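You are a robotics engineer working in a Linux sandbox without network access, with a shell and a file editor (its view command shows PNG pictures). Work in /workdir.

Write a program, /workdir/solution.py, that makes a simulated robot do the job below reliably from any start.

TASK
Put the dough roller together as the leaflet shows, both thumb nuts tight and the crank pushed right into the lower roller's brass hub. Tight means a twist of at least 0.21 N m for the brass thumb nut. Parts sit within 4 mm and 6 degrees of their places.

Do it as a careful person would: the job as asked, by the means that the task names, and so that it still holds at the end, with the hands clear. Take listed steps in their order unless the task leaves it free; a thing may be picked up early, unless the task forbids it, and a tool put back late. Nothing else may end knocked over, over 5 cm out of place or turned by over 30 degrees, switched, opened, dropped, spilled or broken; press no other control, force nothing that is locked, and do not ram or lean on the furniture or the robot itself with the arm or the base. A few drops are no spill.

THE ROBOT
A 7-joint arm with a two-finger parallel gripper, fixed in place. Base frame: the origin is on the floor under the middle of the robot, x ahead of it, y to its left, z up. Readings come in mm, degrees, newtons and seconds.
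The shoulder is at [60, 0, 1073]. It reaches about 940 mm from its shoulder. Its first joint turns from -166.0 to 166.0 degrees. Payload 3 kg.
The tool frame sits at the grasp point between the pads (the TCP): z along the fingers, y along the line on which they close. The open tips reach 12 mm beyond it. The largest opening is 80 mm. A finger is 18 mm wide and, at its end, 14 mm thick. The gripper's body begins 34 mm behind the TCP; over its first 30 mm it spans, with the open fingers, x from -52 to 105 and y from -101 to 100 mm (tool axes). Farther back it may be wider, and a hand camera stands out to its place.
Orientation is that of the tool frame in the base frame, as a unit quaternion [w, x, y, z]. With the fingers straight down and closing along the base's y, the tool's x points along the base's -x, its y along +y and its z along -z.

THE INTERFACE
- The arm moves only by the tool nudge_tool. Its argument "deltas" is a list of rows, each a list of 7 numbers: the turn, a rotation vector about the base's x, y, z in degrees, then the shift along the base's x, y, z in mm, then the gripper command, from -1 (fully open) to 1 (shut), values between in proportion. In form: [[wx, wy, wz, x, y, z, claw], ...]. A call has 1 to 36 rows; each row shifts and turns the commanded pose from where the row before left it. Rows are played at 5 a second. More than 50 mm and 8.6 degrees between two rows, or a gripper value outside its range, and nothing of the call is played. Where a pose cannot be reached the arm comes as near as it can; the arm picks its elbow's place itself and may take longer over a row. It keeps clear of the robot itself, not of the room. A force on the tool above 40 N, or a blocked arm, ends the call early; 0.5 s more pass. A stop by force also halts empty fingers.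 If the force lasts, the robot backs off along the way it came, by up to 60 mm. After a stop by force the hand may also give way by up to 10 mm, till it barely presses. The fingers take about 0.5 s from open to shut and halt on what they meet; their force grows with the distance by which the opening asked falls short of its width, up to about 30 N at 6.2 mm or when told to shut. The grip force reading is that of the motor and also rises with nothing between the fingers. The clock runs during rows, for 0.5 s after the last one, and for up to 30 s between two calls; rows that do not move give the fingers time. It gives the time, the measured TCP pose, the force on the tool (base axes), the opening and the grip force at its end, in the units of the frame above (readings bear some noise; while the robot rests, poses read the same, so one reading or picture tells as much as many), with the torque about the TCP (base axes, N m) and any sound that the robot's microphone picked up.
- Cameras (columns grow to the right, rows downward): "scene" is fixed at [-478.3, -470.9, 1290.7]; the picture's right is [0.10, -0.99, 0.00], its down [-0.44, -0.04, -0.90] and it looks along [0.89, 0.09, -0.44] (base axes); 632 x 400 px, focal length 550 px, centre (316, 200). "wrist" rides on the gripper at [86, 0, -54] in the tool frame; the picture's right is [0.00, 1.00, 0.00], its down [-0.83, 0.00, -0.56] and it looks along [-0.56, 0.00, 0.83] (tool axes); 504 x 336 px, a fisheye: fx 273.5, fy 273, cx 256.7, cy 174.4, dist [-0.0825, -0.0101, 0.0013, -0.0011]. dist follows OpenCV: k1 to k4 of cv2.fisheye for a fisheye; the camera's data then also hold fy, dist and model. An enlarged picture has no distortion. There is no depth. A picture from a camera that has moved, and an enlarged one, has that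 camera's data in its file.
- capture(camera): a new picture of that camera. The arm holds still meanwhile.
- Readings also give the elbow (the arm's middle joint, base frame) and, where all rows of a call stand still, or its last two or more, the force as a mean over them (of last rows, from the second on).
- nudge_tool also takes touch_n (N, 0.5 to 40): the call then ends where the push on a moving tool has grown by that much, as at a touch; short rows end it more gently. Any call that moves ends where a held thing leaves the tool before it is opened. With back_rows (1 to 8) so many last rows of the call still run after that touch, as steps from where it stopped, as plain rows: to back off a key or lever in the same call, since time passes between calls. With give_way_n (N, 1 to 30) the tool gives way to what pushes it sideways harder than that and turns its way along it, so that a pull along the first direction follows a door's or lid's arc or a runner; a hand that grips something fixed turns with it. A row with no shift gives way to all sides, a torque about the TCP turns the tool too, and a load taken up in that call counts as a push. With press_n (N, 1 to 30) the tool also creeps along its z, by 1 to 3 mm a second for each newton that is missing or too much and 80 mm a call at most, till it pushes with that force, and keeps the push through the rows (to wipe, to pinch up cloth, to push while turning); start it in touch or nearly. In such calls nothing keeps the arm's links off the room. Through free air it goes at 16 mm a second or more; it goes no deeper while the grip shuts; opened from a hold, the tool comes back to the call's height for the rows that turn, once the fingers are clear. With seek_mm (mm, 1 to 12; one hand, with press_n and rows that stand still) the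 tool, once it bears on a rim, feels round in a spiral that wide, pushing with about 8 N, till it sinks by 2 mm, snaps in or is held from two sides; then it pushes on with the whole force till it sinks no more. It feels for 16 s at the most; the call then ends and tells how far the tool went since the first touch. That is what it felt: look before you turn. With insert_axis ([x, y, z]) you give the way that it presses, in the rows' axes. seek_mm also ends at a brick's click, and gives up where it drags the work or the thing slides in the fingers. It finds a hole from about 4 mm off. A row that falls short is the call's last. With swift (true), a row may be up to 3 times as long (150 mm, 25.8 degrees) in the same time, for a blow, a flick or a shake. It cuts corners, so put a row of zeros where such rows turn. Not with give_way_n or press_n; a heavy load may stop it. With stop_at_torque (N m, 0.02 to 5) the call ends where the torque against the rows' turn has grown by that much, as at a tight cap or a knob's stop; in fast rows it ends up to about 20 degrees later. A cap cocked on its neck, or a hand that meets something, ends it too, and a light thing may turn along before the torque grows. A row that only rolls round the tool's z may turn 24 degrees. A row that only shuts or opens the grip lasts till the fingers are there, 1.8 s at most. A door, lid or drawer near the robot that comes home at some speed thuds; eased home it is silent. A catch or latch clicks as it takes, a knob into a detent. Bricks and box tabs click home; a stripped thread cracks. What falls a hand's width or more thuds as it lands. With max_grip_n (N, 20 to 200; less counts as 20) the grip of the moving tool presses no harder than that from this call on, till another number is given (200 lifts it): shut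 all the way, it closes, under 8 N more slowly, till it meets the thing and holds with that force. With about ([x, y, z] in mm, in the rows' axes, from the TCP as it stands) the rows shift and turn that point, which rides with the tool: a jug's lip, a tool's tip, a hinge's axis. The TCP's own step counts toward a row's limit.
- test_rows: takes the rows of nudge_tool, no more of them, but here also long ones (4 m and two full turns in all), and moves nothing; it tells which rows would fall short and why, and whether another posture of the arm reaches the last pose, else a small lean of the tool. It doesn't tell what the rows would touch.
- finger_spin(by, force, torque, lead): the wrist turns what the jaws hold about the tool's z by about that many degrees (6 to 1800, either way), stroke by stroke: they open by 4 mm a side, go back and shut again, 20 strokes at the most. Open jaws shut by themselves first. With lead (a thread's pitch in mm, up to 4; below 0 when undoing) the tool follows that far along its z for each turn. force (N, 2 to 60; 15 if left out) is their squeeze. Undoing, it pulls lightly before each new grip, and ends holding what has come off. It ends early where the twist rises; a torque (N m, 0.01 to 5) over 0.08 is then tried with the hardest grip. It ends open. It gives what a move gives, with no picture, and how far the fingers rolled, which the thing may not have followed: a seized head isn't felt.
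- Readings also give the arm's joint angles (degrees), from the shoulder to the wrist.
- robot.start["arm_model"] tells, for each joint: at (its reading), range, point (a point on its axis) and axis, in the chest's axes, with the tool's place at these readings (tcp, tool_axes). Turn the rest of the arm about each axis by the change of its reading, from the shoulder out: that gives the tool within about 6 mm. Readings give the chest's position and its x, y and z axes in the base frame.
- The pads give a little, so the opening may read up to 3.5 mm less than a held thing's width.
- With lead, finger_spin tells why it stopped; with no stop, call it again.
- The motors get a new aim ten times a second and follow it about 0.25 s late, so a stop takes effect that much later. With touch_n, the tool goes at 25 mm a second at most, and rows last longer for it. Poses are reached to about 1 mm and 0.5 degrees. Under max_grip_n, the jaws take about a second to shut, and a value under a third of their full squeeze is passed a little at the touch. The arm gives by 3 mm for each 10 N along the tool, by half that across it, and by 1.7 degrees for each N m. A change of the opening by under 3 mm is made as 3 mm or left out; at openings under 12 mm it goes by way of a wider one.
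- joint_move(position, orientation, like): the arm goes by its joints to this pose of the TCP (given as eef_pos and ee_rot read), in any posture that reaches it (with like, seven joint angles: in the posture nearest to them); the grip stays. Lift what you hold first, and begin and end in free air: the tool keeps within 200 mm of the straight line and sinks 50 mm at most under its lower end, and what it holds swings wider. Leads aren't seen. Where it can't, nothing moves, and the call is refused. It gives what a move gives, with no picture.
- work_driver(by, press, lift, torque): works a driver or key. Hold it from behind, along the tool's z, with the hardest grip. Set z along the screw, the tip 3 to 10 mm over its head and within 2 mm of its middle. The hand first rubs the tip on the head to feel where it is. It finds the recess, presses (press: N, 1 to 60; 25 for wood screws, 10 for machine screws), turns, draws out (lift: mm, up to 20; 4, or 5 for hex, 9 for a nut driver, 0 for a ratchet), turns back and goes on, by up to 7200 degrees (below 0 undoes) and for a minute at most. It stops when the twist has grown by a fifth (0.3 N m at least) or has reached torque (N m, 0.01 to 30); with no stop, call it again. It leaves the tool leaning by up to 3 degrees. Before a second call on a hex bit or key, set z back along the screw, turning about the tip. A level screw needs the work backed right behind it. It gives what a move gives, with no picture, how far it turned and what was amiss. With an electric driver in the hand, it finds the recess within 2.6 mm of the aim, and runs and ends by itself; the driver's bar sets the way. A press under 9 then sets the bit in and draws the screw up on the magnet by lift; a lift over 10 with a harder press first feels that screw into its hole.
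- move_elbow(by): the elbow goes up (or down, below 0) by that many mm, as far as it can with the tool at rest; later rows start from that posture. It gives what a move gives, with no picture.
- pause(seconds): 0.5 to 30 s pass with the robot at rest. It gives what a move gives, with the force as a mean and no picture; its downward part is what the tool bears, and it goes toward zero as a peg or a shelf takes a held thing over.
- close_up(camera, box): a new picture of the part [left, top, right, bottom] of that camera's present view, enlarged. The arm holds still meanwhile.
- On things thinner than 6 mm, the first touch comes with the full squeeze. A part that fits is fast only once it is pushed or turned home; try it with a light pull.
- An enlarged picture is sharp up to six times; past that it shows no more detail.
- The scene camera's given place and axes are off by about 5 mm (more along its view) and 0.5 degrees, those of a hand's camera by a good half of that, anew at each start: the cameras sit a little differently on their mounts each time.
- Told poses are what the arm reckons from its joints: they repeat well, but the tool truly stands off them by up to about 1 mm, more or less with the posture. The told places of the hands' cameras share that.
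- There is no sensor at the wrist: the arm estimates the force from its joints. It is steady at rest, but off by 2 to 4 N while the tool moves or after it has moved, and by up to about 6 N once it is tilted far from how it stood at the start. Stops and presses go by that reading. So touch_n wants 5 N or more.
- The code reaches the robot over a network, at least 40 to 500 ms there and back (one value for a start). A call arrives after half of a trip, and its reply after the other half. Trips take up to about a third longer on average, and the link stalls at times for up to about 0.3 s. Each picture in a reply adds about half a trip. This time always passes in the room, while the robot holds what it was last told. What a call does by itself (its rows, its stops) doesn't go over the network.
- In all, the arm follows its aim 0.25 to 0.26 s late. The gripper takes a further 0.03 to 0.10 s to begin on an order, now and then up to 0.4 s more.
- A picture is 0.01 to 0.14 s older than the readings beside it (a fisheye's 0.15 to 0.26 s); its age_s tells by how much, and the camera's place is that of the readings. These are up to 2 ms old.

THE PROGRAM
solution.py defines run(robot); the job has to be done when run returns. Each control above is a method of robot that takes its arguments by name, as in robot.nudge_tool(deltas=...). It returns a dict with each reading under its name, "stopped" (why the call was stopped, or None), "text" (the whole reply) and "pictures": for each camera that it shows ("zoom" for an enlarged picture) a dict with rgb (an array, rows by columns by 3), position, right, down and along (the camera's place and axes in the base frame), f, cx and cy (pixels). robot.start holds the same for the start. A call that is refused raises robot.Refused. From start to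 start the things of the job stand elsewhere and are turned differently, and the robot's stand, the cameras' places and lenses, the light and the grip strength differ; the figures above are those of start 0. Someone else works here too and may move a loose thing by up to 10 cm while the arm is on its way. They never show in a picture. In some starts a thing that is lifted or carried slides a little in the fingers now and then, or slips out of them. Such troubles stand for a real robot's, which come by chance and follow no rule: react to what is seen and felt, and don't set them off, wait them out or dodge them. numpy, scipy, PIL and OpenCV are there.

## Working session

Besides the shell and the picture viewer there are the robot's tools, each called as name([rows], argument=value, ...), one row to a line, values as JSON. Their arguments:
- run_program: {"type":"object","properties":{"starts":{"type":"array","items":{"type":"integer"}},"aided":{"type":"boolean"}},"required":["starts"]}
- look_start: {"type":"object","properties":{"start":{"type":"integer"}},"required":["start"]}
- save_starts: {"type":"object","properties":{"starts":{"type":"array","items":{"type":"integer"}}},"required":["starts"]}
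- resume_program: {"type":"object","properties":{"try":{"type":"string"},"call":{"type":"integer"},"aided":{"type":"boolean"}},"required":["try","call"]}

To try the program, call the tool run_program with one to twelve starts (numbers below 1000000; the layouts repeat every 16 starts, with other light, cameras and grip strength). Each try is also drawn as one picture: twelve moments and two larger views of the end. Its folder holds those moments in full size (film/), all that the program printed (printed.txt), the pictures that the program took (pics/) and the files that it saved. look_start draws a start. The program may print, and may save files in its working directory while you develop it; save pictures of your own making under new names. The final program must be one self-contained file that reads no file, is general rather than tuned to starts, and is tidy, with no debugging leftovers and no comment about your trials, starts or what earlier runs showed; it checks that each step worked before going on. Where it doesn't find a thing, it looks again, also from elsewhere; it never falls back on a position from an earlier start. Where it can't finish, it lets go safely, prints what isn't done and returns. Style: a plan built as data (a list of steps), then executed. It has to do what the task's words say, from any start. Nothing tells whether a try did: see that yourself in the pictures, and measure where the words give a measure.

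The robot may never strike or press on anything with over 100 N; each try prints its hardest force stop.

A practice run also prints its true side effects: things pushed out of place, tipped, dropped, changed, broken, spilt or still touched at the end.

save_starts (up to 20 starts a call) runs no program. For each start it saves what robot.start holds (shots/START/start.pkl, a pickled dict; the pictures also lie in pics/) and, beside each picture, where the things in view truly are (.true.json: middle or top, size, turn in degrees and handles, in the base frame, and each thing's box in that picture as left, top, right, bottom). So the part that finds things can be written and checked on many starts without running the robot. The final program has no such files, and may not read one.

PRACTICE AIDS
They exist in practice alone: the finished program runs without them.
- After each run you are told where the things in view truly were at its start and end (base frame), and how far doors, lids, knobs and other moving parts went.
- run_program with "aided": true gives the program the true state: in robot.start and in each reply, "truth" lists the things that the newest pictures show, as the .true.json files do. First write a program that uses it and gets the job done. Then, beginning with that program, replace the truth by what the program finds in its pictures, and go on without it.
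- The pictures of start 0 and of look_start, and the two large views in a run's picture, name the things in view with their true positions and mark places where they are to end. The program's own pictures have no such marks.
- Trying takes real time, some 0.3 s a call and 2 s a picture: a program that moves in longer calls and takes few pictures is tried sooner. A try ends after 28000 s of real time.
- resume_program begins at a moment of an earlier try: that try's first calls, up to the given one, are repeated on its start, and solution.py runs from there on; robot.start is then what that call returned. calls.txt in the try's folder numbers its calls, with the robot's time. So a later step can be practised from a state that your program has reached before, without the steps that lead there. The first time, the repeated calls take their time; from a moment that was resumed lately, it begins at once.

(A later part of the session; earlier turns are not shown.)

```bash
cd /workdir; for s in 3 4 5 7 9; do grep "ASIDE\|take crank\|check_grasp crank\|check_seat crank" -A0 runs/049_start$s/log.txt | cut -c1-130; grep -A9 "take crank" runs/049_start$s/log.txt | grep "took\|inserted" | cut -c1-120; done; echo; sed -n '/STEP.*crank into/,$p' runs/049_start8/log.txt | grep -v "joint_move\|detect [^c]\|fit \|refine\|measure_frame" | cut -c1-210 | awk 'NR<75'
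```

```text
 238 ASIDE (15.0, 5.0)
 238   take crank [416.1 178.3 749.9] cost 5.0 open 31.0 lean 8
--
1002   take crank [718.7  30.3 749.4] cost 4.0 open 31.0 lean 32
--
1077   take crank [ 73.8 502.6 749.7] cost 4.0 open 31.0 lean 32
--
1143     check_grasp crank o26 sup 0.80 n 473 d [-1.8 -0.6  1.2  0.9  0.8  0.5]
--
1192     check_seat crank o27 sup 0.67 n 488 d [  0.8  -0.8   1.  -80.7   0.5  -0.1]
1203     check_seat crank o28 sup 0.59 n 980 d [  0.9  -0.2  -1.1 -82.    0.7   0.1]
1210     check_seat crank o29 sup 0.66 n 1446 d [  1.    0.2  -0.7 -81.4   1.5  -0.4]
 259   took True gap 14.7 of 15.0 0.0
 314   took True gap 24.8 of 24.8 0.0
1028   took True gap 14.8 of 15.0 0.0
1108   took True gap 14.8 of 15.0 0.0
1162   inserted [ 0.6 -0.8  0.8 -0.3 -0.5  0.3] F [2.6, -2.9, 0.2]
 249 ASIDE (9.0, 6.5)
 249   take crank [403.6 254.3 748.5] cost 6.5 open 25.0 lean 4
--
1466   take crank [761.3 173.1 748.2] cost 4.0 open 31.0 lean 0
--
1521   take crank [ 93.1 555.8 748.6] cost 4.0 open 31.0 lean 32
--
1570     check_grasp crank o48 sup 0.82 n 475 d [-0.2 -0.1 -0.1  0.1 -0.3  0.2]
--
1600     check_seat crank o49 sup 0.68 n 488 d [ -0.9  -1.   -1.1 -82.8   1.1   0.4]
1607     check_seat crank o50 sup 0.62 n 981 d [ -0.6  -0.5  -0.9 -83.5   1.2   0.5]
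1613     check_seat crank o51 sup 0.67 n 1447 d [ -0.5   0.2  -0.9 -83.4   2.    0. ]
 276   took True gap 9.5 of 9.0 0.0
1488   took True gap 14.8 of 15.0 0.0
1546   took True gap 14.8 of 15.0 0.0
1581   inserted [-2.3  0.5  0.1  0.1 -0.4  0.2] F [7.4, -9.6, -2.7]
 218 ASIDE (4.2, 2.5)
 218   take crank [277.2 227.  748. ] cost 2.5 open 20.2 lean 4
--
1037   take crank [-37.6 569.2 747.7] cost 4.0 open 31.0 lean 32
--
1103     check_grasp crank o30 sup 0.83 n 473 d [-1.3  0.3  1.   0.7  0.1  0.4]
--
1151     check_seat crank o31 sup 0.65 n 490 d [  0.3  -0.8  -0.1 -77.7   0.5   0.6]
1160     check_seat crank o32 sup 0.54 n 982 d [  0.3  -0.2  -1.  -78.5   0.5   0.4]
1168     check_seat crank o33 sup 0.52 n 1367 d [  0.4  -0.3  -0.7 -78.    0.9   0.4]
 244   took True gap 4.8 of 4.2 0.0
 308   took True gap 24.9 of 24.8 0.0
1066   took True gap 15.0 of 15.0 0.0
1121   inserted [-2.5  1.1  1.   0.3 -0.3  0.1] F [8.9, -5.4, -1.5]
 212 ASIDE (9.0, 7.0)
 212   take crank [393.5 139.2 749.2] cost 7.0 open 25.0 lean 8
--
 940   take crank [722.9 -39.4 749.3] cost 4.0 open 31.0 lean 32
--
 982   take crank [748.  -44.5 749.3] cost 4.0 open 31.0 lean 32
--
1035     check_grasp crank o28 sup 0.88 n 473 d [-1.6 -0.   0.7  0.6  0.7  0.5]
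--
1096     check_seat crank o29 sup 0.72 n 490 d [ -0.5  -1.1  -1.2 -77.5   1.3   0.6]
1107     check_seat crank o30 sup 0.70 n 982 d [ -0.5  -1.2  -0.9 -77.3   1.8   1. ]
1116     check_seat crank o31 sup 0.68 n 1368 d [ -0.5  -1.4  -1.2 -77.2   1.8   0.9]
 242   took True gap 9.2 of 9.0 0.0
 963   took True gap 14.7 of 15.0 0.0
1013   took True gap 14.7 of 15.0 0.0
1065   inserted [-0.3 -0.1  0.6  0.1 -0.2  0.5] F [1.0, -3.0, -1.7]
 225 ASIDE (15.0, 5.0)
 225   take crank [469.5  41.1 748.3] cost 5.0 open 31.0 lean 8
--
 997   take crank [ 637.9 -444.2  748.1] cost 4.0 open 31.0 lean 32
--
1046     check_grasp crank o27 sup 0.82 n 472 d [-0.1  0.3  0.7  0.2 -0.1  0.5]
--
1092     check_seat crank o28 sup 0.67 n 490 d [  0.2  -0.3   0.  -82.4   0.8   0. ]
1103     check_seat crank o29 sup 0.62 n 981 d [ -0.3  -0.8  -1.1 -82.1   1.3   0.2]
1112     check_seat crank o30 sup 0.71 n 1416 d [  0.    0.2  -0.3 -82.4   2.3   0.2]
 251   took True gap 14.7 of 15.0 0.0
 310   took True gap 25.0 of 24.8 0.0
1029   took True gap 15.0 of 15.0 0.0
1069   inserted [-2.4  0.9  0.8 -0.2 -0.4  0.2] F [0.9, -9.7, -1.4]

 714 STEP #169 crank into the brass hub t 347.8 J [ 25   8  21 115  -4  57 -88]
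 728   socket [125.3  -0.7  89.5 -10.7  -0.2  -0. ]
 728   take crank [427.6 201.  748.6] cost 4.0 open 31.0 lean 32
 737     sight crank o25 sup 0.01 n 500 d [ 8.9  9.   0.   0.  -0.   5.8] at [436.5 210.  748.6] -39 up [-0. -0.  1.]
 737   TROUBLE #177 take the crank is not where it was gaps [99, 31.1, 31.1, 99]
 737   look_again
 842   detect cradle (array([273.9, 690.6, 755.8]), 'up', array([-0., -0.,  1.]), 4.0)
 844   detect crank (array([425.6, 251.7, 748.4]), 'up', array([-0., -0.,  1.]), 2.5)
 873   socket [125.3  -0.2  89.3 -10.7  -0.2   0. ]
 873   take crank [425.6 251.7 748.4] cost 6.0 open 25.0 lean 0
 882     sight crank o27 sup 0.79 n 500 d [-0.2  1.2  0.1 -0.   0.  -0.9] at [425.4 253.  748.5] -42 up [-0. -0.  1.]
 902   took True gap 9.4 of 9.0 0.0
 902   put_down
 919     stop #227 ('stopped in row 36: the held thing left the tool; the commanded pose is now the measured one', [69.2, 20.0, 14.4, 110.2, -6.2, 50.5, -13.7]) heard: thud [138.4, 614.6, 955.4] F [-0.1, -1.1, 
 919   TROUBLE #227 put_down the crank slipped out of the fingers gaps [9.4, 9.4, 9.4, 0.0]
 919   look_again
1012   detect cradle (array([274.4, 691.5, 755.9]), 'up', array([-0.,  0.,  1.]), 4.0)
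1014   detect crank (array([141.7, 628.5, 748.3]), 'up', array([ 0.,  0., -1.]), 2.5)
1039     check_seat crank o29 sup 0.40 n 500 d [ 8.4 -0.8 -1.1 -0.9  0.1  0.2]
1050     check_seat crank o30 sup 0.33 n 1000 d [   8.5    0.2   -0.3 -179.     0.5    0.3]
1064     check_seat crank o31 sup 0.25 n 1170 d [-5.7  0.5  1.2 90.7  0.6 -0.5]
1064   fallen? #262 crank
1107   fallen #274 [-15.7   6.1 175.4] [ 79.4   0.7 151.6]
1107   inspect #274 crank [437.5 430.6 916. ]
1150     inspect crank o32 sup 0.49 n 157 d [ 25.1 -16.5 -48.5 -68.4  -5.1 -92.1] at [462.6 414.1 867.6] -83 up [ 1. -0.  0.]
1158     inspect crank o33 sup 0.35 n 205 d [ 25.2 -23.  -51.  -49.7  52.    1.2] at [462.8 407.7 865.1] -27 up [-1.  1. -0.]
1158   inspected False [438.2 454.  851.3 -68.4  -5.1 -92.1]
1158   inspect #281 crank [373.4 501.  892.3]
1210     inspect crank o34 sup 0.40 n 977 d [  -8.5    1.5  -17.2   38.8   86.7 -111.9] at [364.9 502.5 875. ] -170 up [-1. -1.  0.]
1219     inspect crank o35 sup 0.41 n 948 d [ -3.7   8.1 -16.7  -8.4  71.   77.1] at [369.7 509.1 875.6] 111 up [-1. -1. -0.]
1219   inspected False [358.9 491.3 920.5 105.3 100.8 -92.8]
1258   socket [125.5  -0.4  89.4 -10.8  -0.2   0. ]
1258   take crank [141.7 628.5 748.3] cost 4.0 open 31.0 lean 0
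1271     sight crank o36 sup 0.89 n 500 d [ 1.1 -0.2 -0.  -0.  -0.   0.3] at [142.7 628.3 748.3] 144 up [ 0. -0. -1.]
1271   took False gap 31.3 of 15.0 0.0
1272   take crank [142.7 628.3 748.3] cost 4.0 open 31.0 lean 0
1277     sight crank o37 sup 0.88 n 500 d [ 0.2 -0.1 -0.2 -0.   0.  -0. ] at [142.9 628.2 748.1] 144 up [-0. -0. -1.]
1294   took True gap 14.6 of 15.0 0.0
1294   put_down
1304     stop #312 touch [91.3, 725.0, 754.5] F [-1.1, 0.3, 0.2] gap 14.6
1307   take crank [ 83.1 684.4 748.6] cost 4.0 open 31.0 lean 0
1310     sight crank o38 sup 0.91 n 500 d [ 0.4  1.  -0.3 -0.   0.   0.1] at [ 83.5 685.4 748.3] 120 up [-0. -0. -1.]
1321   took True gap 14.6 of 15.0 0.0
1321   put_down
1328     stop #329 touch [91.1, 725.1, 752.7] F [0.5, 0.9, 0.8] gap 14.6
1331   take crank [ 83.1 684.4 748.6] cost 4.0 open 31.0 lean 0
1335     sight crank o39 sup 0.89 n 500 d [ 0.4  0.7 -0.2 -0.   0.   0.2] at [ 83.5 685.1 748.4] 120 up [-0. -0. -1.]
1347   took True gap 14.6 of 15.0 0.0
1347   put_down
1354     stop #346 touch [90.9, 724.7, 753.2] F [1.1, 0.5, 1.9] gap 14.6
1356   take crank [ 83.1 684.4 748.6] cost 4.0 open 31.0 lean 0
1361     sight crank o40 sup 0.90 n 500 d [ 0.4  0.8 -0.3 -0.   0.   0.3] at [ 83.5 685.1 748.3] 120 up [ 0. -0. -1.]
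1361   took False gap 30.6 of 15.0 0.0
1361   take crank [ 83.5 685.1 748.3] cost 4.0 open 31.0 lean 0
1364     sight crank o41 sup 0.89 n 500 d [-0.1 -0.1 -0.1 -0.   0.   0. ] at [ 83.4 685.  748.2] 120 up [-0. -0. -1.]
1377   took True gap 14.6 of 15.0 0.0
1377   put_down
1388     stop #365 touch [90.1, 725.2, 754.7] F [-2.3, 0.5, 0.8] gap 14.6
1391   take crank [ 83.1 684.4 748.6] cost 4.0 open 31.0 lean 0
1395     sight crank o42 sup 0.89 n 500 d [-0.3  0.8 -0.3 -0.   0.   0.3] at [ 82.8 685.2 748.3] 120 up [-0. -0. -1.]
1395   took False gap 30.8 of 15.0 0.0
1396   take crank [ 82.8 685.2 748.3] cost 4.0 open 31.0 lean 0
1400     sight crank o43 sup 0.88 n 500 d [ 0.1 -0.  -0.1 -0.   0.  -0.1] at [ 82.9 685.2 748.2] 120 up [-0. -0. -1.]
1408   took True gap 14.6 of 15.0 0.0
1408   put_down
1419     stop #381 touch [90.6, 724.5, 754.7] F [0.2, 0.0, 1.7] gap 14.6
1422   take crank [ 83.1 684.4 748.6] cost 4.0 open 31.0 lean 0
1426     sight crank o44 sup 0.88 n 500 d [ 0.   0.  -0.2 -0.   0.  -0.1] at [ 83.1 684.4 748.4] 120 up [-0. -0. -1.]
1436   took True gap 14.6 of 15.0 0.0
1436   put_down
1443     stop #394 touch [91.1, 725.3, 752.9] F [-0.4, 1.7, 0.2] gap 14.6
1447   take crank [ 83.1 684.4 748.6] cost 4.0 open 31.0 lean 0
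1450     sight crank o45 sup 0.88 n 500 d [ 0.   1.4 -0.3 -0.   0.  -0.1] at [ 83.2 685.8 748.3] 120 up [-0. -0. -1.]
1463   took True gap 14.6 of 15.0 0.0
```

```bash
cd /workdir && wc -l src/*.py && cat src/40_world.py
```

```text
    87 src/00_base.py
   219 src/10_shapes.py
   211 src/20_vision.py
   168 src/30_arm.py
   134 src/35_survey.py
   472 src/40_world.py
    50 src/60_plan.py
   690 src/70_job.py
    11 src/80_run.py
  2042 total


# ---------------------------------------------------------------- the things and the room between them

SAME = np.eye(4)
HALF_TURNS = (SAME, turn(180 * Z))
PITCHES = (0, 4, -4, 8, -8, 12, -12, 16, -16, 24, 32, 42)


@dataclass
class Grasp:
    cost: float
    pose: np.ndarray                     # of the tool, in the part's axes
    width: float                         # the jaws' gap when they hold
    wider: float = 0.0                   # what is added to that if the part stays askew between them


def grasps(width, places, yaws, best=0, rolls=(0,), cost=0):
    """Grasps from above, each with a cost that grows with its lean from the best pitch."""
    return [Grasp(cost + (abs(pitch - best) + abs(wrapped(roll, 0, 180))) / 8,
                  shift(*place) @ turn(roll * X) @ downward(yaw, pitch), width)
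            for place in places for yaw in yaws for pitch in PITCHES for roll in rolls]


def crank_grasps(width, places, yaws, rolls=(0, 180), cost=0):
    """Grasps on the lying crank that reach about as far down as the table lets them."""
    return [replace(grasp, pose=shift(*place) @ turn(roll * X)
                    @ shift(z=-depth - carry(grasp.pose, fingers_shape(30).corners)[:, 2].min()) @ grasp.pose)
            for roll, place, depth in product(rolls, places, (6.8, 5.4))
            for grasp in grasps(width, [(0, 0, 0)], yaws, cost=cost)]


def tilts(width, half, height, yaws):
    """Slanting grasps that turn a toppled part up by a quarter turn; the last quarter costs least.

    half is half the part's length across the jaws.
    """
    low = 21.0                           # a slanting hand needs its TCP this far over the table
    ways = ((5, 55, 1, low), (5, -35, -1, low), (8, 145, 1, height - low), (8, -125, -1, height - low))
    return [Grasp(cost, turn(yaw * Z) @ shift(side * (low - half), 0, z) @ downward(0, pitch), width)
            for yaw in yaws for cost, pitch, side, z in ways]


def pinches(shape, rest):
    """Shallow grasps, square or askew, that only serve to move a small part in this rest out of a tight place."""
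    points, found = carry(rest, shape.wire), []
    top = (*carry(rest, shape.middle)[:2], points[:, 2].max() + TIP - 9)
    for yaw, pitch, aside in box(range(0, 360, 90), (0, 22, -22, 44, -44), (0, 6, -6, 12, -12)):
        tool = shift(*top) @ downward(yaw) @ shift(aside) @ turn(pitch * Y)
        x, y, z = carry(inverse(tool), points).T
        y, more = (y[(abs(x) < half) & (z < TIP + deeper)] for half, deeper in ((4, -2), (9, 1)))
        if len(y) and np.ptp(more) - np.ptp(y) < 1:
            tool = tool @ shift(y=(y.min() + y.max()) / 2)
            found += [Grasp(12 + abs(pitch) / 12 + abs(aside) / 4 + abs(skew) / 2,
                            inverse(rest) @ stepped(tool, skew * Z, 0), np.ptp(y), abs(skew) / 2)
                      for skew in (0, 18, -18)]
    return found


def dots(xs, ys, zs, counts):
    """A grid of points between these limits."""
    return box(*(np.linspace(*ends, count) for ends, count in zip((xs, ys, zs), counts)))


def level(half_x, half_y, z, counts):
    return dots((-half_x, half_x), (-half_y, half_y), (z, z), (*counts, 1))


@dataclass(eq=False)
class Kind:
    name: str
    shape: Shape
    looks: list                          # (colour, points in the shape's axes that show it)
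    count: int = 1
    grasps: list = ()
    twins: tuple = HALF_TURNS            # the turns that make no difference to its seat
    play: tuple = (10, 1.5, 8, 1, 16, 1)  # how far it may have slid in the jaws, in the tool's axes
    rests: tuple = (SAME,)               # how it can lie on the table, the right way up first
    lying: tuple = ()                    # for each rest, the edges that show clearly, where these are not all
    extras: list = ()                    # further grasps, to stand it up or move it

    @property
    def colours(self):
        return list(dict.fromkeys(colour for colour, _ in self.looks))

    @property
    def small(self):
        return self.shape.radius < SMALL

    @cached_property
    def ways_aside(self):
        """All grasps by which it can be moved to another place on the table."""
        rests = [rest @ spin for rest in self.rests for spin in HALF_TURNS[:1 + (abs(rest[2, 2]) < 0.5)]]
        more = [grasp for rest in rests if self.small for grasp in pinches(self.shape, rest)]
        return sorted([*self.grasps, *self.extras, *more], key=lambda grasp: grasp.cost)

    @property
    def spins(self):
        """The twins that turn it about its own z."""
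        return [twin for twin in self.twins if twin[2, 2] > 0.999]

    def seen(self, pose):
        """The shape to look for when it lies loose at this pose."""
        pairs = zip(self.rests, self.lying)
        return min(pairs, key=lambda pair: abs(pair[0][2, 2] - pose[2, 2]))[1] if self.lying else self.shape


ROLLS = (0, 10, -10, 20, -20, 30, -30)
ALONG, ACROSS, ROUND = (0, 180), (90, -90), range(0, 360, 30)
FIXTURES = ("frame", "leaflet")
CRADLE_LIFT = 5.2                        # the cradle holds the rollers this far off the table
ON_SIDE = (shift(z=12.5) @ turn(90 * Y), shift(z=15.9) @ turn(90 * X))
HANDLE_GRASPS, FLIPPED_GRASPS = (crank_grasps(15.0, [(52, CRANK_THROW)], ALONG, [roll]) for roll in (0, 180))
BOARD = np.outer((10, 45), (0, 0.55, 1))[:, None]
BARREL_LOOKS = (PALE, level(64, 9, 6, (7, 2)))
KINDS = {kind.name: kind for kind in (
    Kind("frame", FRAME,
         [(WOOD, level(104, 67, 22, (6, 4))), (GREEN, dots((-85, 85), (-24, 24), (45, 145), (2, 2, 4)))]),
    Kind("leaflet", LEAFLET,
         [(PALE, np.vstack(level(180, 0, 0, (9, 1)) + BOARD)), (PALE, np.vstack(level(200, 0, 0, (2, 1)) + BOARD)),
          (TABLE, level(200, 0, 0, (7, 1)) - 12 * Y), (TABLE, level(225, 12, 0, (2, 3)))], twins=(SAME,)),
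    Kind("bridge plate", PLATE, [(GREEN, level(90, 29, 6, (7, 3)))], grasps=grasps(13.8, [(0, 0, 21)], ALONG)),
    Kind("cradle", CRADLE, [(WOOD, box((-88, -80, 80, 88), (-60, -52, -16, 0, 16, 52, 60), (24,)))]),
    Kind("drive roller", DRIVE, [BARREL_LOOKS, (BRASS, level(8, 4, 0, (3, 2)) + 112 * X)],
         grasps=grasps(44.4, [(0, 0, 3)], ALONG, 16, ROLLS) + grasps(44.4, [(26, 0, 3)], ALONG, 4, ROLLS, cost=2),
         twins=tuple(turn(roll * X) for roll in ROLLS), rests=(shift(z=BARREL),), lying=(DRIVE_ENDS,)),
    Kind("flour pan", PAN, [(PALE, level(70, 51, 12, (6, 4)))],
         grasps=grasps(2.5, box((0,), (-53.7, 53.7), (19,)), ALONG)
         + grasps(2.5, box((-25, 25), (-53.7, 53.7), (19,)), ALONG, cost=1.5)
         + grasps(2.5, box((-72.7, 72.7), (0,), (19,)), ACROSS, cost=2), play=(8, 0.4, 5, 0.6, 8, 0.6),
         extras=grasps(2.5, box((-55, 55), (-53.7, 53.7), (19,)), ALONG, cost=5)
         + grasps(2.5, box((-72.7, 72.7), (-35, 35), (19,)), ACROSS, cost=5)),
    Kind("plain roller", PLAIN, [BARREL_LOOKS, (PALE, box((-94, -82, 82, 94), (0,), (2,)))],
         grasps=grasps(44.4, [(0, 0, 3)], ALONG, 8, ROLLS),
         twins=tuple(turn(roll * X) @ half for roll in ROLLS for half in HALF_TURNS),
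         rests=(shift(z=BARREL),), lying=(PLAIN_ENDS,)),
    Kind("crank", CRANK,
         [(RED, level(18, 3, 0, (5, 2)) + (58, CRANK_THROW, 0)),
          (PALE, np.vstack([box((5, 14, 23), (0,), (0,)), box((32,), (0, 12, 24, 36), (0,))]))],
         grasps=HANDLE_GRASPS + FLIPPED_GRASPS + crank_grasps(4.2, [(32.1, 27)], ACROSS, cost=2),
         twins=tuple(turn(roll * X) for roll in range(0, 360, 90)), play=(8, 1.5, 6, 14, 10, 1),
         rests=(shift(z=8), shift(z=8) @ turn(180 * X)),
         extras=crank_grasps(15.0, [(72, CRANK_THROW)], ALONG, cost=4) + crank_grasps(9.0, [(14, 0)], ALONG, cost=6)),
    Kind("bearing block", BLOCK, [(PALE, dots((-8, 8), (-9, 9), (6, 40), (2, 2, 4)))], count=4,
         grasps=grasps(24.8, [(0, 0, 42)], ACROSS) + grasps(23.7, [(0, 0, 47)], ALONG, cost=2),
         rests=(SAME, *ON_SIDE, shift(z=46.4) @ turn(180 * Y)),
         extras=tilts(24.8, 15.9, 46.4, ACROSS) + tilts(31.5, 12.5, 46.4, ALONG)),
    Kind("pressure pad", PAD, [(BLACK, dots((-8, 8), (-9, 9), (4, 13), (3, 3, 2)))], count=2,
         grasps=grasps(24.2, [(0, 0, 21)], ACROSS) + grasps(31.5, box((-9, 9), (0,), (16,)), ALONG, cost=2),
         rests=(SAME, *ON_SIDE), extras=tilts(24.2, 15.9, 15.7, ACROSS) + tilts(31.5, 12.5, 15.7, ALONG)),
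    Kind("thumb nut", NUT, [(BRASS, ring(2, (0, 0), 9, 14, 10))], count=2, grasps=grasps(28.8, [(0, 0, 16)], ROUND),
         twins=tuple(turn(yaw * Z) for yaw in ROUND), play=(8, 1.5, 6, 1, 16, 0),
         rests=(SAME, shift(z=14.3) @ turn(90 * Y), shift(z=16.8) @ turn(180 * Y)),
         lying=(NUT, NUT_SIDE, NUT_UNDER), extras=tilts(28.8, 14.3, 16.8, ROUND)),
)}


@dataclass(eq=False)
class Thing:
    kind: Kind
    pose: np.ndarray
    doubt: float = 3.0                   # how far off its pose may be
    seat: np.ndarray = None              # its place in the frame's axes, once it sits there
    stray: bool = False                  # it lies on the frame, but not in a seat
    inspected: bool = False              # its pose was found in close views from several sides

    @property
    def shape(self):
        return self.kind.shape

    @property
    def middle(self):
        return carry(self.pose, self.shape.middle)


class Trouble(Exception):
    """Something did not go as planned; the step has to be tried again."""


MOST_LEAN = 57.0
SOCKET_ROLLS = (-34, -11, 11, 34)
VAGUE = 6.0                              # the doubt of a part whose edges don't fit well
TABLE_DEPTH = 333.0                      # roughly how far the table lies under the shoulder; the frame tells it exactly


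@dataclass
class World:
    """What stands where, and the ways that the hand can take between it."""

    arm: Arm
    table: float                         # its height
    things: list
    ground: np.ndarray = None            # the table's outline
    misses: tuple = ()                   # the tool's poses in grasps that have failed
    step: "Step" = None                  # the step for which a part is being fetched

    CRUISE = 58.0                        # the hand travels above the height of the loose parts
    MARGIN = 12.0                        # and keeps this far from all else

    def all(self, name):
        return [thing for thing in self.things if thing.kind.name == name]

    def loose(self, name):
        """The parts of that name to be fitted next: one that lies on the frame comes first, a vague one last."""
        things = [thing for thing in self.all(name) if thing.seat is None]
        return [one for one in things if one.stray] or [one for one in things if one.doubt < VAGUE] or things

    @property
    def frame(self):
        return self.all("frame")[0]

    @property
    def built(self):
        return [thing for thing in self.things if thing.seat is not None]

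    def move_frame(self, pose):
        self.frame.pose = pose
        for thing in self.built:
            thing.pose = pose @ thing.seat

    def near(self, place, but=None, reach=200):
        """(shape, pose) of the things that may hide something at this place."""
        return [(thing.shape, thing.pose) for thing in self.things
                if thing is not but and np.linalg.norm(thing.middle - place) < thing.shape.radius + reach]

    def clashes(self, thing):
        """Whether a thing would reach deep into another one."""
        return any(other.shape.gap_to(thing.shape, inverse(other.pose) @ thing.pose) < -7
                   for other in self.things if other is not thing)

    def room(self, bodies, things=None, floor=0.0):
        """The least room between these (shape, pose) and the things or the table."""
        least = FAR
        for shape, pose in bodies:
            corners = carry(pose, shape.corners)
            low, high = corners.min(0), corners.max(0)
            least = min(least, low[2] - self.table - floor)
            for thing in self.things if things is None else things:
                other = carry(thing.pose, thing.shape.corners)
                if np.maximum(other.min(0) - high, low - other.max(0)).max() - thing.doubt < least:
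                    least = min(least, thing.shape.gap_to(shape, inverse(thing.pose) @ pose) - thing.doubt)
        return least

    def hand_room(self, tool, gap, things=None, floor=0.0):
        return self.room([(HAND, tool), (fingers_shape(round(gap)), tool)], things, floor)

    def spare(self, tool):
        """The degrees that the joints have to spare at a pose; below zero where the arm can't be."""
        spare, middles = self.arm.posture(tool)
        rooms = [thing.shape.distance(carry(inverse(thing.pose), middles)).min() - thing.doubt - ARM_RADIUS
                 for thing in self.things if thing.shape.radius > 100]
        return min([spare] + rooms)

    def leg(self, pose, height, pull):
        """Poses that lead up from a pose to a height, eased towards a handier posture where a joint's range ends."""
        poses, inward = [pose], unit((self.arm.shoulder - pose[:3, 3]) * (1, 1, 0))
        while poses[-1][2, 3] < height - 0.1:
            pose = shift(z=min(35, height - pose[2, 3])) @ pose
            for _ in range(8):
                if self.arm.posture(pose)[0] > 2:
                    break
                radius, _, _, yaw, _, _ = self.arm.polar(pose)
                pose = stepped(pose, -3 * int((yaw - 45) / 130) * Z, 10 * np.sign(radius - 500) * inward)
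            poses.append(pose)
        return poses + [shift(*(part * inward)) @ pose for part in range(40, pull + 1, 40)]

    def riding_room(self, tool, load, floor=0.0):
        """The room round the hand and its load, which is (shape, pose in the hand) or None."""
        riders = [(HAND, SAME), (fingers_shape(round(self.arm.gap)), SAME)] + ([load] if load else [])
        return self.room([(shape, tool @ pose) for shape, pose in riders], floor=floor)

    def clear(self, poses, load, margin, floor=0.0):
        between = (stepped(one, *(share * part for part in step_between(one, other)))
                   for one, other in zip(poses, poses[1:]) for share in (1 / 3, 2 / 3))
        return all(self.riding_room(pose, load, floor) > margin for pose in chain(poses, between)) \
            and all(self.spare(pose) > 0 for pose in poses)

    def low_way(self, goal, load):
        """As much of the way to a goal as a load can be carried just over the loose parts."""
        start = self.arm.aim
        bottom = min(carry(start @ load[1], load[0].corners)[:, 2].min(), start[2, 3] - TIP)
        way = [shift(z=self.table + self.CRUISE + 8 - bottom) @ start]
        if not -10 < way[0][2, 3] - start[2, 3] < 40:
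            return []
        for pose in self.arm.arc(way[0], shift(z=way[0][2, 3] - goal[2, 3]) @ goal):
            if not self.clear([way[-1], pose], load, self.MARGIN) or self.room([(HAND, pose)], [self.frame]) < 20:
                break
            way.append(pose)
        return way if len(way) > 1 else []

    def way_over(self, start, goal, load, ends):
        """The lowest way that leads up, round the shoulder and down, or None; ends is the room at its ends."""
        lowest = max(start[2, 3], goal[2, 3])
        ways = [(rise + 1.5 * pull, rise, pull) for rise in range(0, 330, 22) for pull in (0, 40, 80, 160)]
        for _, rise, pull in sorted(ways):
            if lowest + rise < self.table + 420 or rise == 0:
                up, down = self.leg(start, lowest + rise, pull), self.leg(goal, lowest + rise, pull)
                across = self.arm.arc(up[-1], down[-1])
                if self.clear(up[-1:] + across, load, self.MARGIN, self.CRUISE - self.MARGIN) \
                        and self.clear(up[1:], load, ends) and self.clear(down[1:], load, ends):
                    return up[1:] + up[-1:] + across + down[::-1]
        return None

    def sidestep(self, pose, load, ends):
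        """The nearest pose, level with this one, from which the hand can rise freely."""
        for aside in sorted(lattice((150, 150, 0), 30), key=np.linalg.norm):
            way = [shift(*(aside * share)) @ pose for share in (0.25, 0.5, 0.75, 1)]
            if self.clear(way, load, ends) and self.clear(self.leg(way[-1], self.table + 350, 0), load, self.MARGIN):
                return way[-1]
        return pose

    def route(self, goal, load):
        """A clear way to a goal, stepping aside at its ends if it has to; None if there is none."""
        start = self.arm.aim
        ends = min(self.riding_room(start, load), self.riding_room(goal, load), 4.0) - 2.0
        if max(apart(start, goal)) < 15 and ends > 0:
            return [goal]
        if way := self.way_over(start, goal, load, ends):
            return way
        first, last = (self.sidestep(pose, load, ends) for pose in (start, goal))
        way = self.way_over(first, last, load, ends)
        return way and [first, *way, goal]

    def viewpoint(self, points, yaw, pitch, distance, but=None, swing=180):
        """The clear tool pose, near to a wished one, from which the camera sees these points best."""
        middle, best, limit = (points.min(0) + points.max(0)) / 2, None, np.inf
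        others = self.near(middle, but)
        wishes = lattice((swing, 40, 20), 20) * (1, 0.6, 2) + (0, 0, 40)
        costs = abs(wishes) @ (1 / 120, 1 / 40, 1 / 80)
        for k in np.argsort(costs):
            tool = aimed(middle, *(wishes[k] + (yaw, pitch, distance)))
            if costs[k] < limit and self.hand_room(tool, self.arm.gap, floor=self.CRUISE - 20) > self.MARGIN + 3:
                hidden = np.zeros(len(points), bool)
                for other, place in others:
                    hidden |= other.hides(carry(inverse(place), points), (inverse(place) @ tool @ MOUNT)[:3, 3], -0.3)
                if costs[k] + 4 * hidden.mean() < limit and self.spare(tool) > 4:
                    best, limit = tool, costs[k] + 4 * hidden.mean()
        if best is None:
            raise Trouble("no place to look from")
        return best

    def above(self, tool):
        """Where the hand stops for a look on its way down to a grasp."""
        return shift(z=max(48, self.table + self.CRUISE + TIP + 10 - tool[2, 3])) @ tool

    def taking(self, thing, grasp, without=None):
        """(cost, opening) of a grasp on a thing where it lies, or None if the hand doesn't get there."""
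        tool = thing.pose @ grasp.pose
        above, others = self.above(tool), [other for other in self.things if other not in (thing, without)]
        if lean(tool) > MOST_LEAN:
            return None
        for lift in (shift(z=z) for z in range(10, 170, 15) if thing.stray):
            load = self.room([(thing.shape, lift @ thing.pose)], others)
            if min(self.hand_room(lift @ tool, grasp.width + 10, others), load + 2) < 0:
                return None
        for cost, slack in ((0, 16), (1, 10)):
            opening = grasp.width + slack
            room = self.hand_room(tool, opening, others, -FAR)
            if room > 1 + cost and self.hand_room(tool, opening, [replace(thing, doubt=1.0)]) > 0.9:
                spare = min(self.spare(tool), self.spare(above)) * (self.hand_room(above, opening, others) > 0)
                cost += 6 * sum(apart(tool, miss)[0] < 25 and abs(tool[:3, 1] @ miss[:3, 1]) > 0.98
                                for miss in self.misses)
                return (cost + max(0, 6 - room) / 2 + max(0, 15 - spare) / 5, opening) if spare > 2 else None
        return None

    def placing(self, step, grasp, limit=np.inf, twins=None):
        """(cost, seat in the frame's axes, the distance from it at which the hand has to let go), or None."""
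        kind, frame, best, opening = KINDS[step.part], self.frame, None, grasp.width + 7
        fitted = [frame] + self.built
        around = [thing for thing in self.things if thing not in fitted and thing.kind is not kind]
        way = frame.pose[:3, :3] @ step.way
        shorts = np.arange(0, step.drop + 0.1, 1.0)
        tools = [(frame.pose @ step.seat @ twin @ grasp.pose, twin) for twin in twins or kind.twins]
        costs = [abs(tool[2, 1]) * 6 + abs(self.arm.polar(tool)[3] - 45) / 200 for tool, _ in tools]

        def free(tool):
            return self.room([(HAND, tool)], fitted) > 1 and self.hand_room(tool, opening, fitted) > 0

        for k in np.argsort(costs):
            tool, twin = tools[k]
            if costs[k] > limit or lean(tool) > 50:
                continue
            first = bisect_left(shorts, True, key=lambda distance: free(shift(*(distance * way)) @ tool))
            if first < len(shorts):
                ends = [shift(*(distance * way)) @ tool for distance in (shorts[first], step.hover)]
                room = min(self.hand_room(end, opening, around) for end in ends)
                room = min(room, self.room([(kind.shape, ends[1] @ inverse(grasp.pose))], around))
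                room = min([room] + [self.hand_room(shift(z=z) @ ends[1], opening, fitted) - 2 for z in (0, 30, 60)])
                spare = min(self.spare(end) for end in ends)
                cost = costs[k] + shorts[first] / 2 + max(0, 6 - room) / 2 + max(0, 15 - spare) / 5
                if room > 0 and spare > 2 and cost < limit:
                    best, limit = (cost, step.seat @ twin, shorts[first]), cost
        return best

    def crank_fits(self, roll):
        """Whether the hand can put the crank into a socket that is turned by this angle, once all else is built."""
        things = [thing for thing in self.things if not thing.kind.grasps]
        things += [Thing(KINDS[step.part], self.frame.pose @ step.seat, 0.3, step.seat)
                   for step in PLAN[:-1] if step.part]
        steps = (replace(PLAN[-1], seat=PLAN[-1].seat @ turn((roll + more) * X)) for more in (0, -3, 3))
        return all(any(replace(self, things=things).placing(step, grasp) for grasp in HANDLE_GRASPS) for step in steps)

    def crank_choices(self, back=0.0):
        """For how many of the socket's rolls the crank can be put in, with the frame drawn back that far."""
        frame = replace(self.frame, pose=self.frame.pose @ shift(-back))
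        world = replace(self, things=[frame if thing is self.frame else thing for thing in self.things])
        return sum(world.crank_fits(roll) for roll in SOCKET_ROLLS)

    def choose(self, step):
        """The best (thing, grasp, opening) that leads straight to a step's seat, or None."""
        best, limit = None, np.inf
        for grasp in sorted(KINDS[step.part].grasps, key=lambda one: one.cost):
            takings = [(self.taking(thing, grasp), thing) for thing in self.loose(step.part) if grasp.cost < limit]
            takings = [(grasp.cost + taking[0], taking[1], thing) for taking, thing in takings if taking]
            if takings:
                cost, opening, thing = min(takings, key=lambda one: one[0])
                placing = self.placing(step, grasp, limit - cost)
                if placing:
                    best, limit = (thing, grasp, opening), cost + placing[0]
        return best

    def onward(self, kind, rest, grasp):
        """The grasps by which a part, put down in this rest from this grasp, gets nearer to its seat."""
        if kind.small and rest[2, 2] < 0.5:
            return [one for one in kind.extras if one.cost < grasp.cost]
        ways = (one for one in sorted(kind.grasps, key=lambda one: one.cost) if lean(rest @ one.pose) < MOST_LEAN)
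        return list(islice((one for one in ways if kind.name != self.step.part or self.placing(self.step, one)), 3))

    def spot(self, part, grasp):
        """A free pose on the table at which a part can be put down from this grasp and taken anew, or None."""
        kind, others = part.kind, [thing for thing in self.things if thing is not part]
        places = np.insert(places_within(self.ground, 35, kind.shape.radius + 40), 2, self.table, axis=1)
        free = np.array([thing.shape.distance(carry(inverse(thing.pose), places + 10 * Z)) for thing in others])
        tall = np.array([thing.kind.name == "leaflet" for thing in others])
        radii = np.linalg.norm((places - self.arm.shoulder)[:, :2], axis=1)
        merit = np.minimum((free - 100 * tall[:, None]).min(0), 125) - abs(radii - 520) / 6 \
            - np.linalg.norm(places - self.frame.middle, axis=1) / 20
        fitting = (free.min(0) > 0.75 * kind.shape.radius + 15) & (radii < 800)
        places = places[fitting][np.argsort(-merit[fitting])[:16]]
        for rest in kind.rests:
            rest = min((rest @ spin for spin in kind.spins), key=lambda one: lean(one @ grasp.pose))
            if abs((rest @ grasp.pose)[2, 1]) > 0.3 or lean(rest @ grasp.pose) > MOST_LEAN:
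                continue
            onward = self.onward(kind, rest, grasp)
            for limit, place in product((0.5, np.inf), places):
                things = [Thing(kind, shift(*place) @ turn(yaw * Z) @ rest) for yaw in ROUND]
                for thing in sorted(things, key=lambda one: abs(self.arm.polar(one.pose @ grasp.pose)[3] - 45)):
                    roomy = self.room([(kind.shape, thing.pose)], others, -FAR) > 20
                    takings = (self.taking(thing, one, part) for one in (grasp, *onward))
                    easy = (taking is not None and taking[0] < limit for taking in takings)
                    if roomy and next(easy) and (not onward or any(easy)):
                        return thing.pose
        return None

    def way_aside(self, things):
        """(thing, grasp, opening) for the first of these things that can be moved to a free spot, or None."""
        for thing in things:
            takings = [(self.taking(thing, grasp), grasp) for grasp in thing.kind.ways_aside]
            takings = [(grasp.cost + taking[0], grasp, taking[1]) for taking, grasp in takings if taking]
            for _, grasp, opening in sorted(takings, key=lambda one: one[0])[:6]:
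                if self.spot(thing, grasp) is not None:
                    return thing, grasp, opening
        return None

    def choose_aside(self, step):
        """The way to move a step's part to where it can be taken, or else to move what is in its way."""
        parts = self.loose(step.part)
        hindrances = (other for other in self.things for part in parts
                      if other.seat is None and other.kind.grasps and other is not part
                      and np.linalg.norm(other.middle - part.middle) < 200
                      and any(self.taking(part, grasp, other) for grasp in part.kind.ways_aside))
        return self.way_aside(chain(parts, hindrances))
```

```bash
cd /workdir && cat src/60_plan.py
```

```text
# ---------------------------------------------------------------- the plan


@dataclass
class Step:
    text: str
    action: str                          # the method of Job that does it
    part: str = None
    seat: np.ndarray = None              # the part's place in the frame's axes
    hover: float = 0.0                   # the distance from the seat at which the part is still free
    drop: float = 0.0                    # the distance from the seat at which it may be let go
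    spans: tuple = (2, 2, 8, 3, 3, 3)    # how far from the seat it is looked for, along and about the seat's axes
    way: tuple = (0, 0, 1)               # from the seat to where the part comes from
    firm: bool = False                   # it gets a second, harder push even where the first one felt the stop
    beyond: float = 2.5                  # how far past the seat the hand feels for the stop


LOWER_AXLE, UPPER_AXLE, NUT_SEAT, SOCKET_DEPTH = 89.3, 136.3, 166.5, 25.8
ROLLER_SPANS, PAD_SPANS, NUT_SPANS = (4, 2, 8, 0, 4, 2), (2, 3, 8, 27, 3, 3), (2, 2, 8, 3, 3, 0)
PLAN = [
    Step("find the frame and the leaflet", "find_frame"),
    Step("measure the frame", "measure_frame"),
    Step("find the parts", "find_parts"),
    Step("choose the crank's side", "choose_side"),
    Step("make room for the crank", "make_room"),
    Step("flour pan onto the base", "put_in", "flour pan", shift(z=22), 142, 7),
    Step("look at the frame with the pan", "measure_frame"),
    Step("first lower bearing block", "put_in", "bearing block", shift(SLOT_X, 0, 50.5), 112, 48),
    Step("second lower bearing block", "put_in", "bearing block", shift(-SLOT_X, 0, 50.5), 112, 48),
    Step("drive roller", "put_in", "drive roller", shift(z=LOWER_AXLE), 100, 4, ROLLER_SPANS),
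    Step("turn its socket within the hand's reach", "turn_socket"),
    Step("look at the frame with one roller", "measure_frame"),
    Step("first upper bearing block", "put_in", "bearing block", shift(SLOT_X, 0, 97.5), 65, 6),
    Step("second upper bearing block", "put_in", "bearing block", shift(-SLOT_X, 0, 97.5), 65, 6),
    Step("plain roller", "put_in", "plain roller", shift(z=UPPER_AXLE), 53, 3, ROLLER_SPANS),
    Step("look at the frame with both rollers", "measure_frame"),
    Step("first pressure pad", "put_in", "pressure pad", shift(SLOT_X, 0, 144.5), 19, 9, PAD_SPANS),
    Step("second pressure pad", "put_in", "pressure pad", shift(-SLOT_X, 0, 144.5), 19, 9, PAD_SPANS),
    Step("bridge plate", "put_in", "bridge plate", shift(z=160.5), 28, 3),
    Step("look at the frame with the plate", "measure_frame"),
    Step("first thumb nut", "put_in", "thumb nut", shift(*STUDS[0], NUT_SEAT + 7.3), 15, 2, NUT_SPANS),
    Step("second thumb nut", "put_in", "thumb nut", shift(*STUDS[1], NUT_SEAT + 7.3), 15, 2, NUT_SPANS),
    Step("run both thumb nuts down", "run_down"),
    Step("tighten both thumb nuts", "tighten"),
    Step("look at the frame with the nuts", "measure_frame"),
    Step("crank into the brass hub", "put_crank", "crank", shift(HUB_END - SOCKET_DEPTH, 0, LOWER_AXLE),
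         SOCKET_DEPTH + 7, 0, (8, 1, 1, 180, 1, 1), way=(1, 0, 0), firm=True, beyond=8),
]
```

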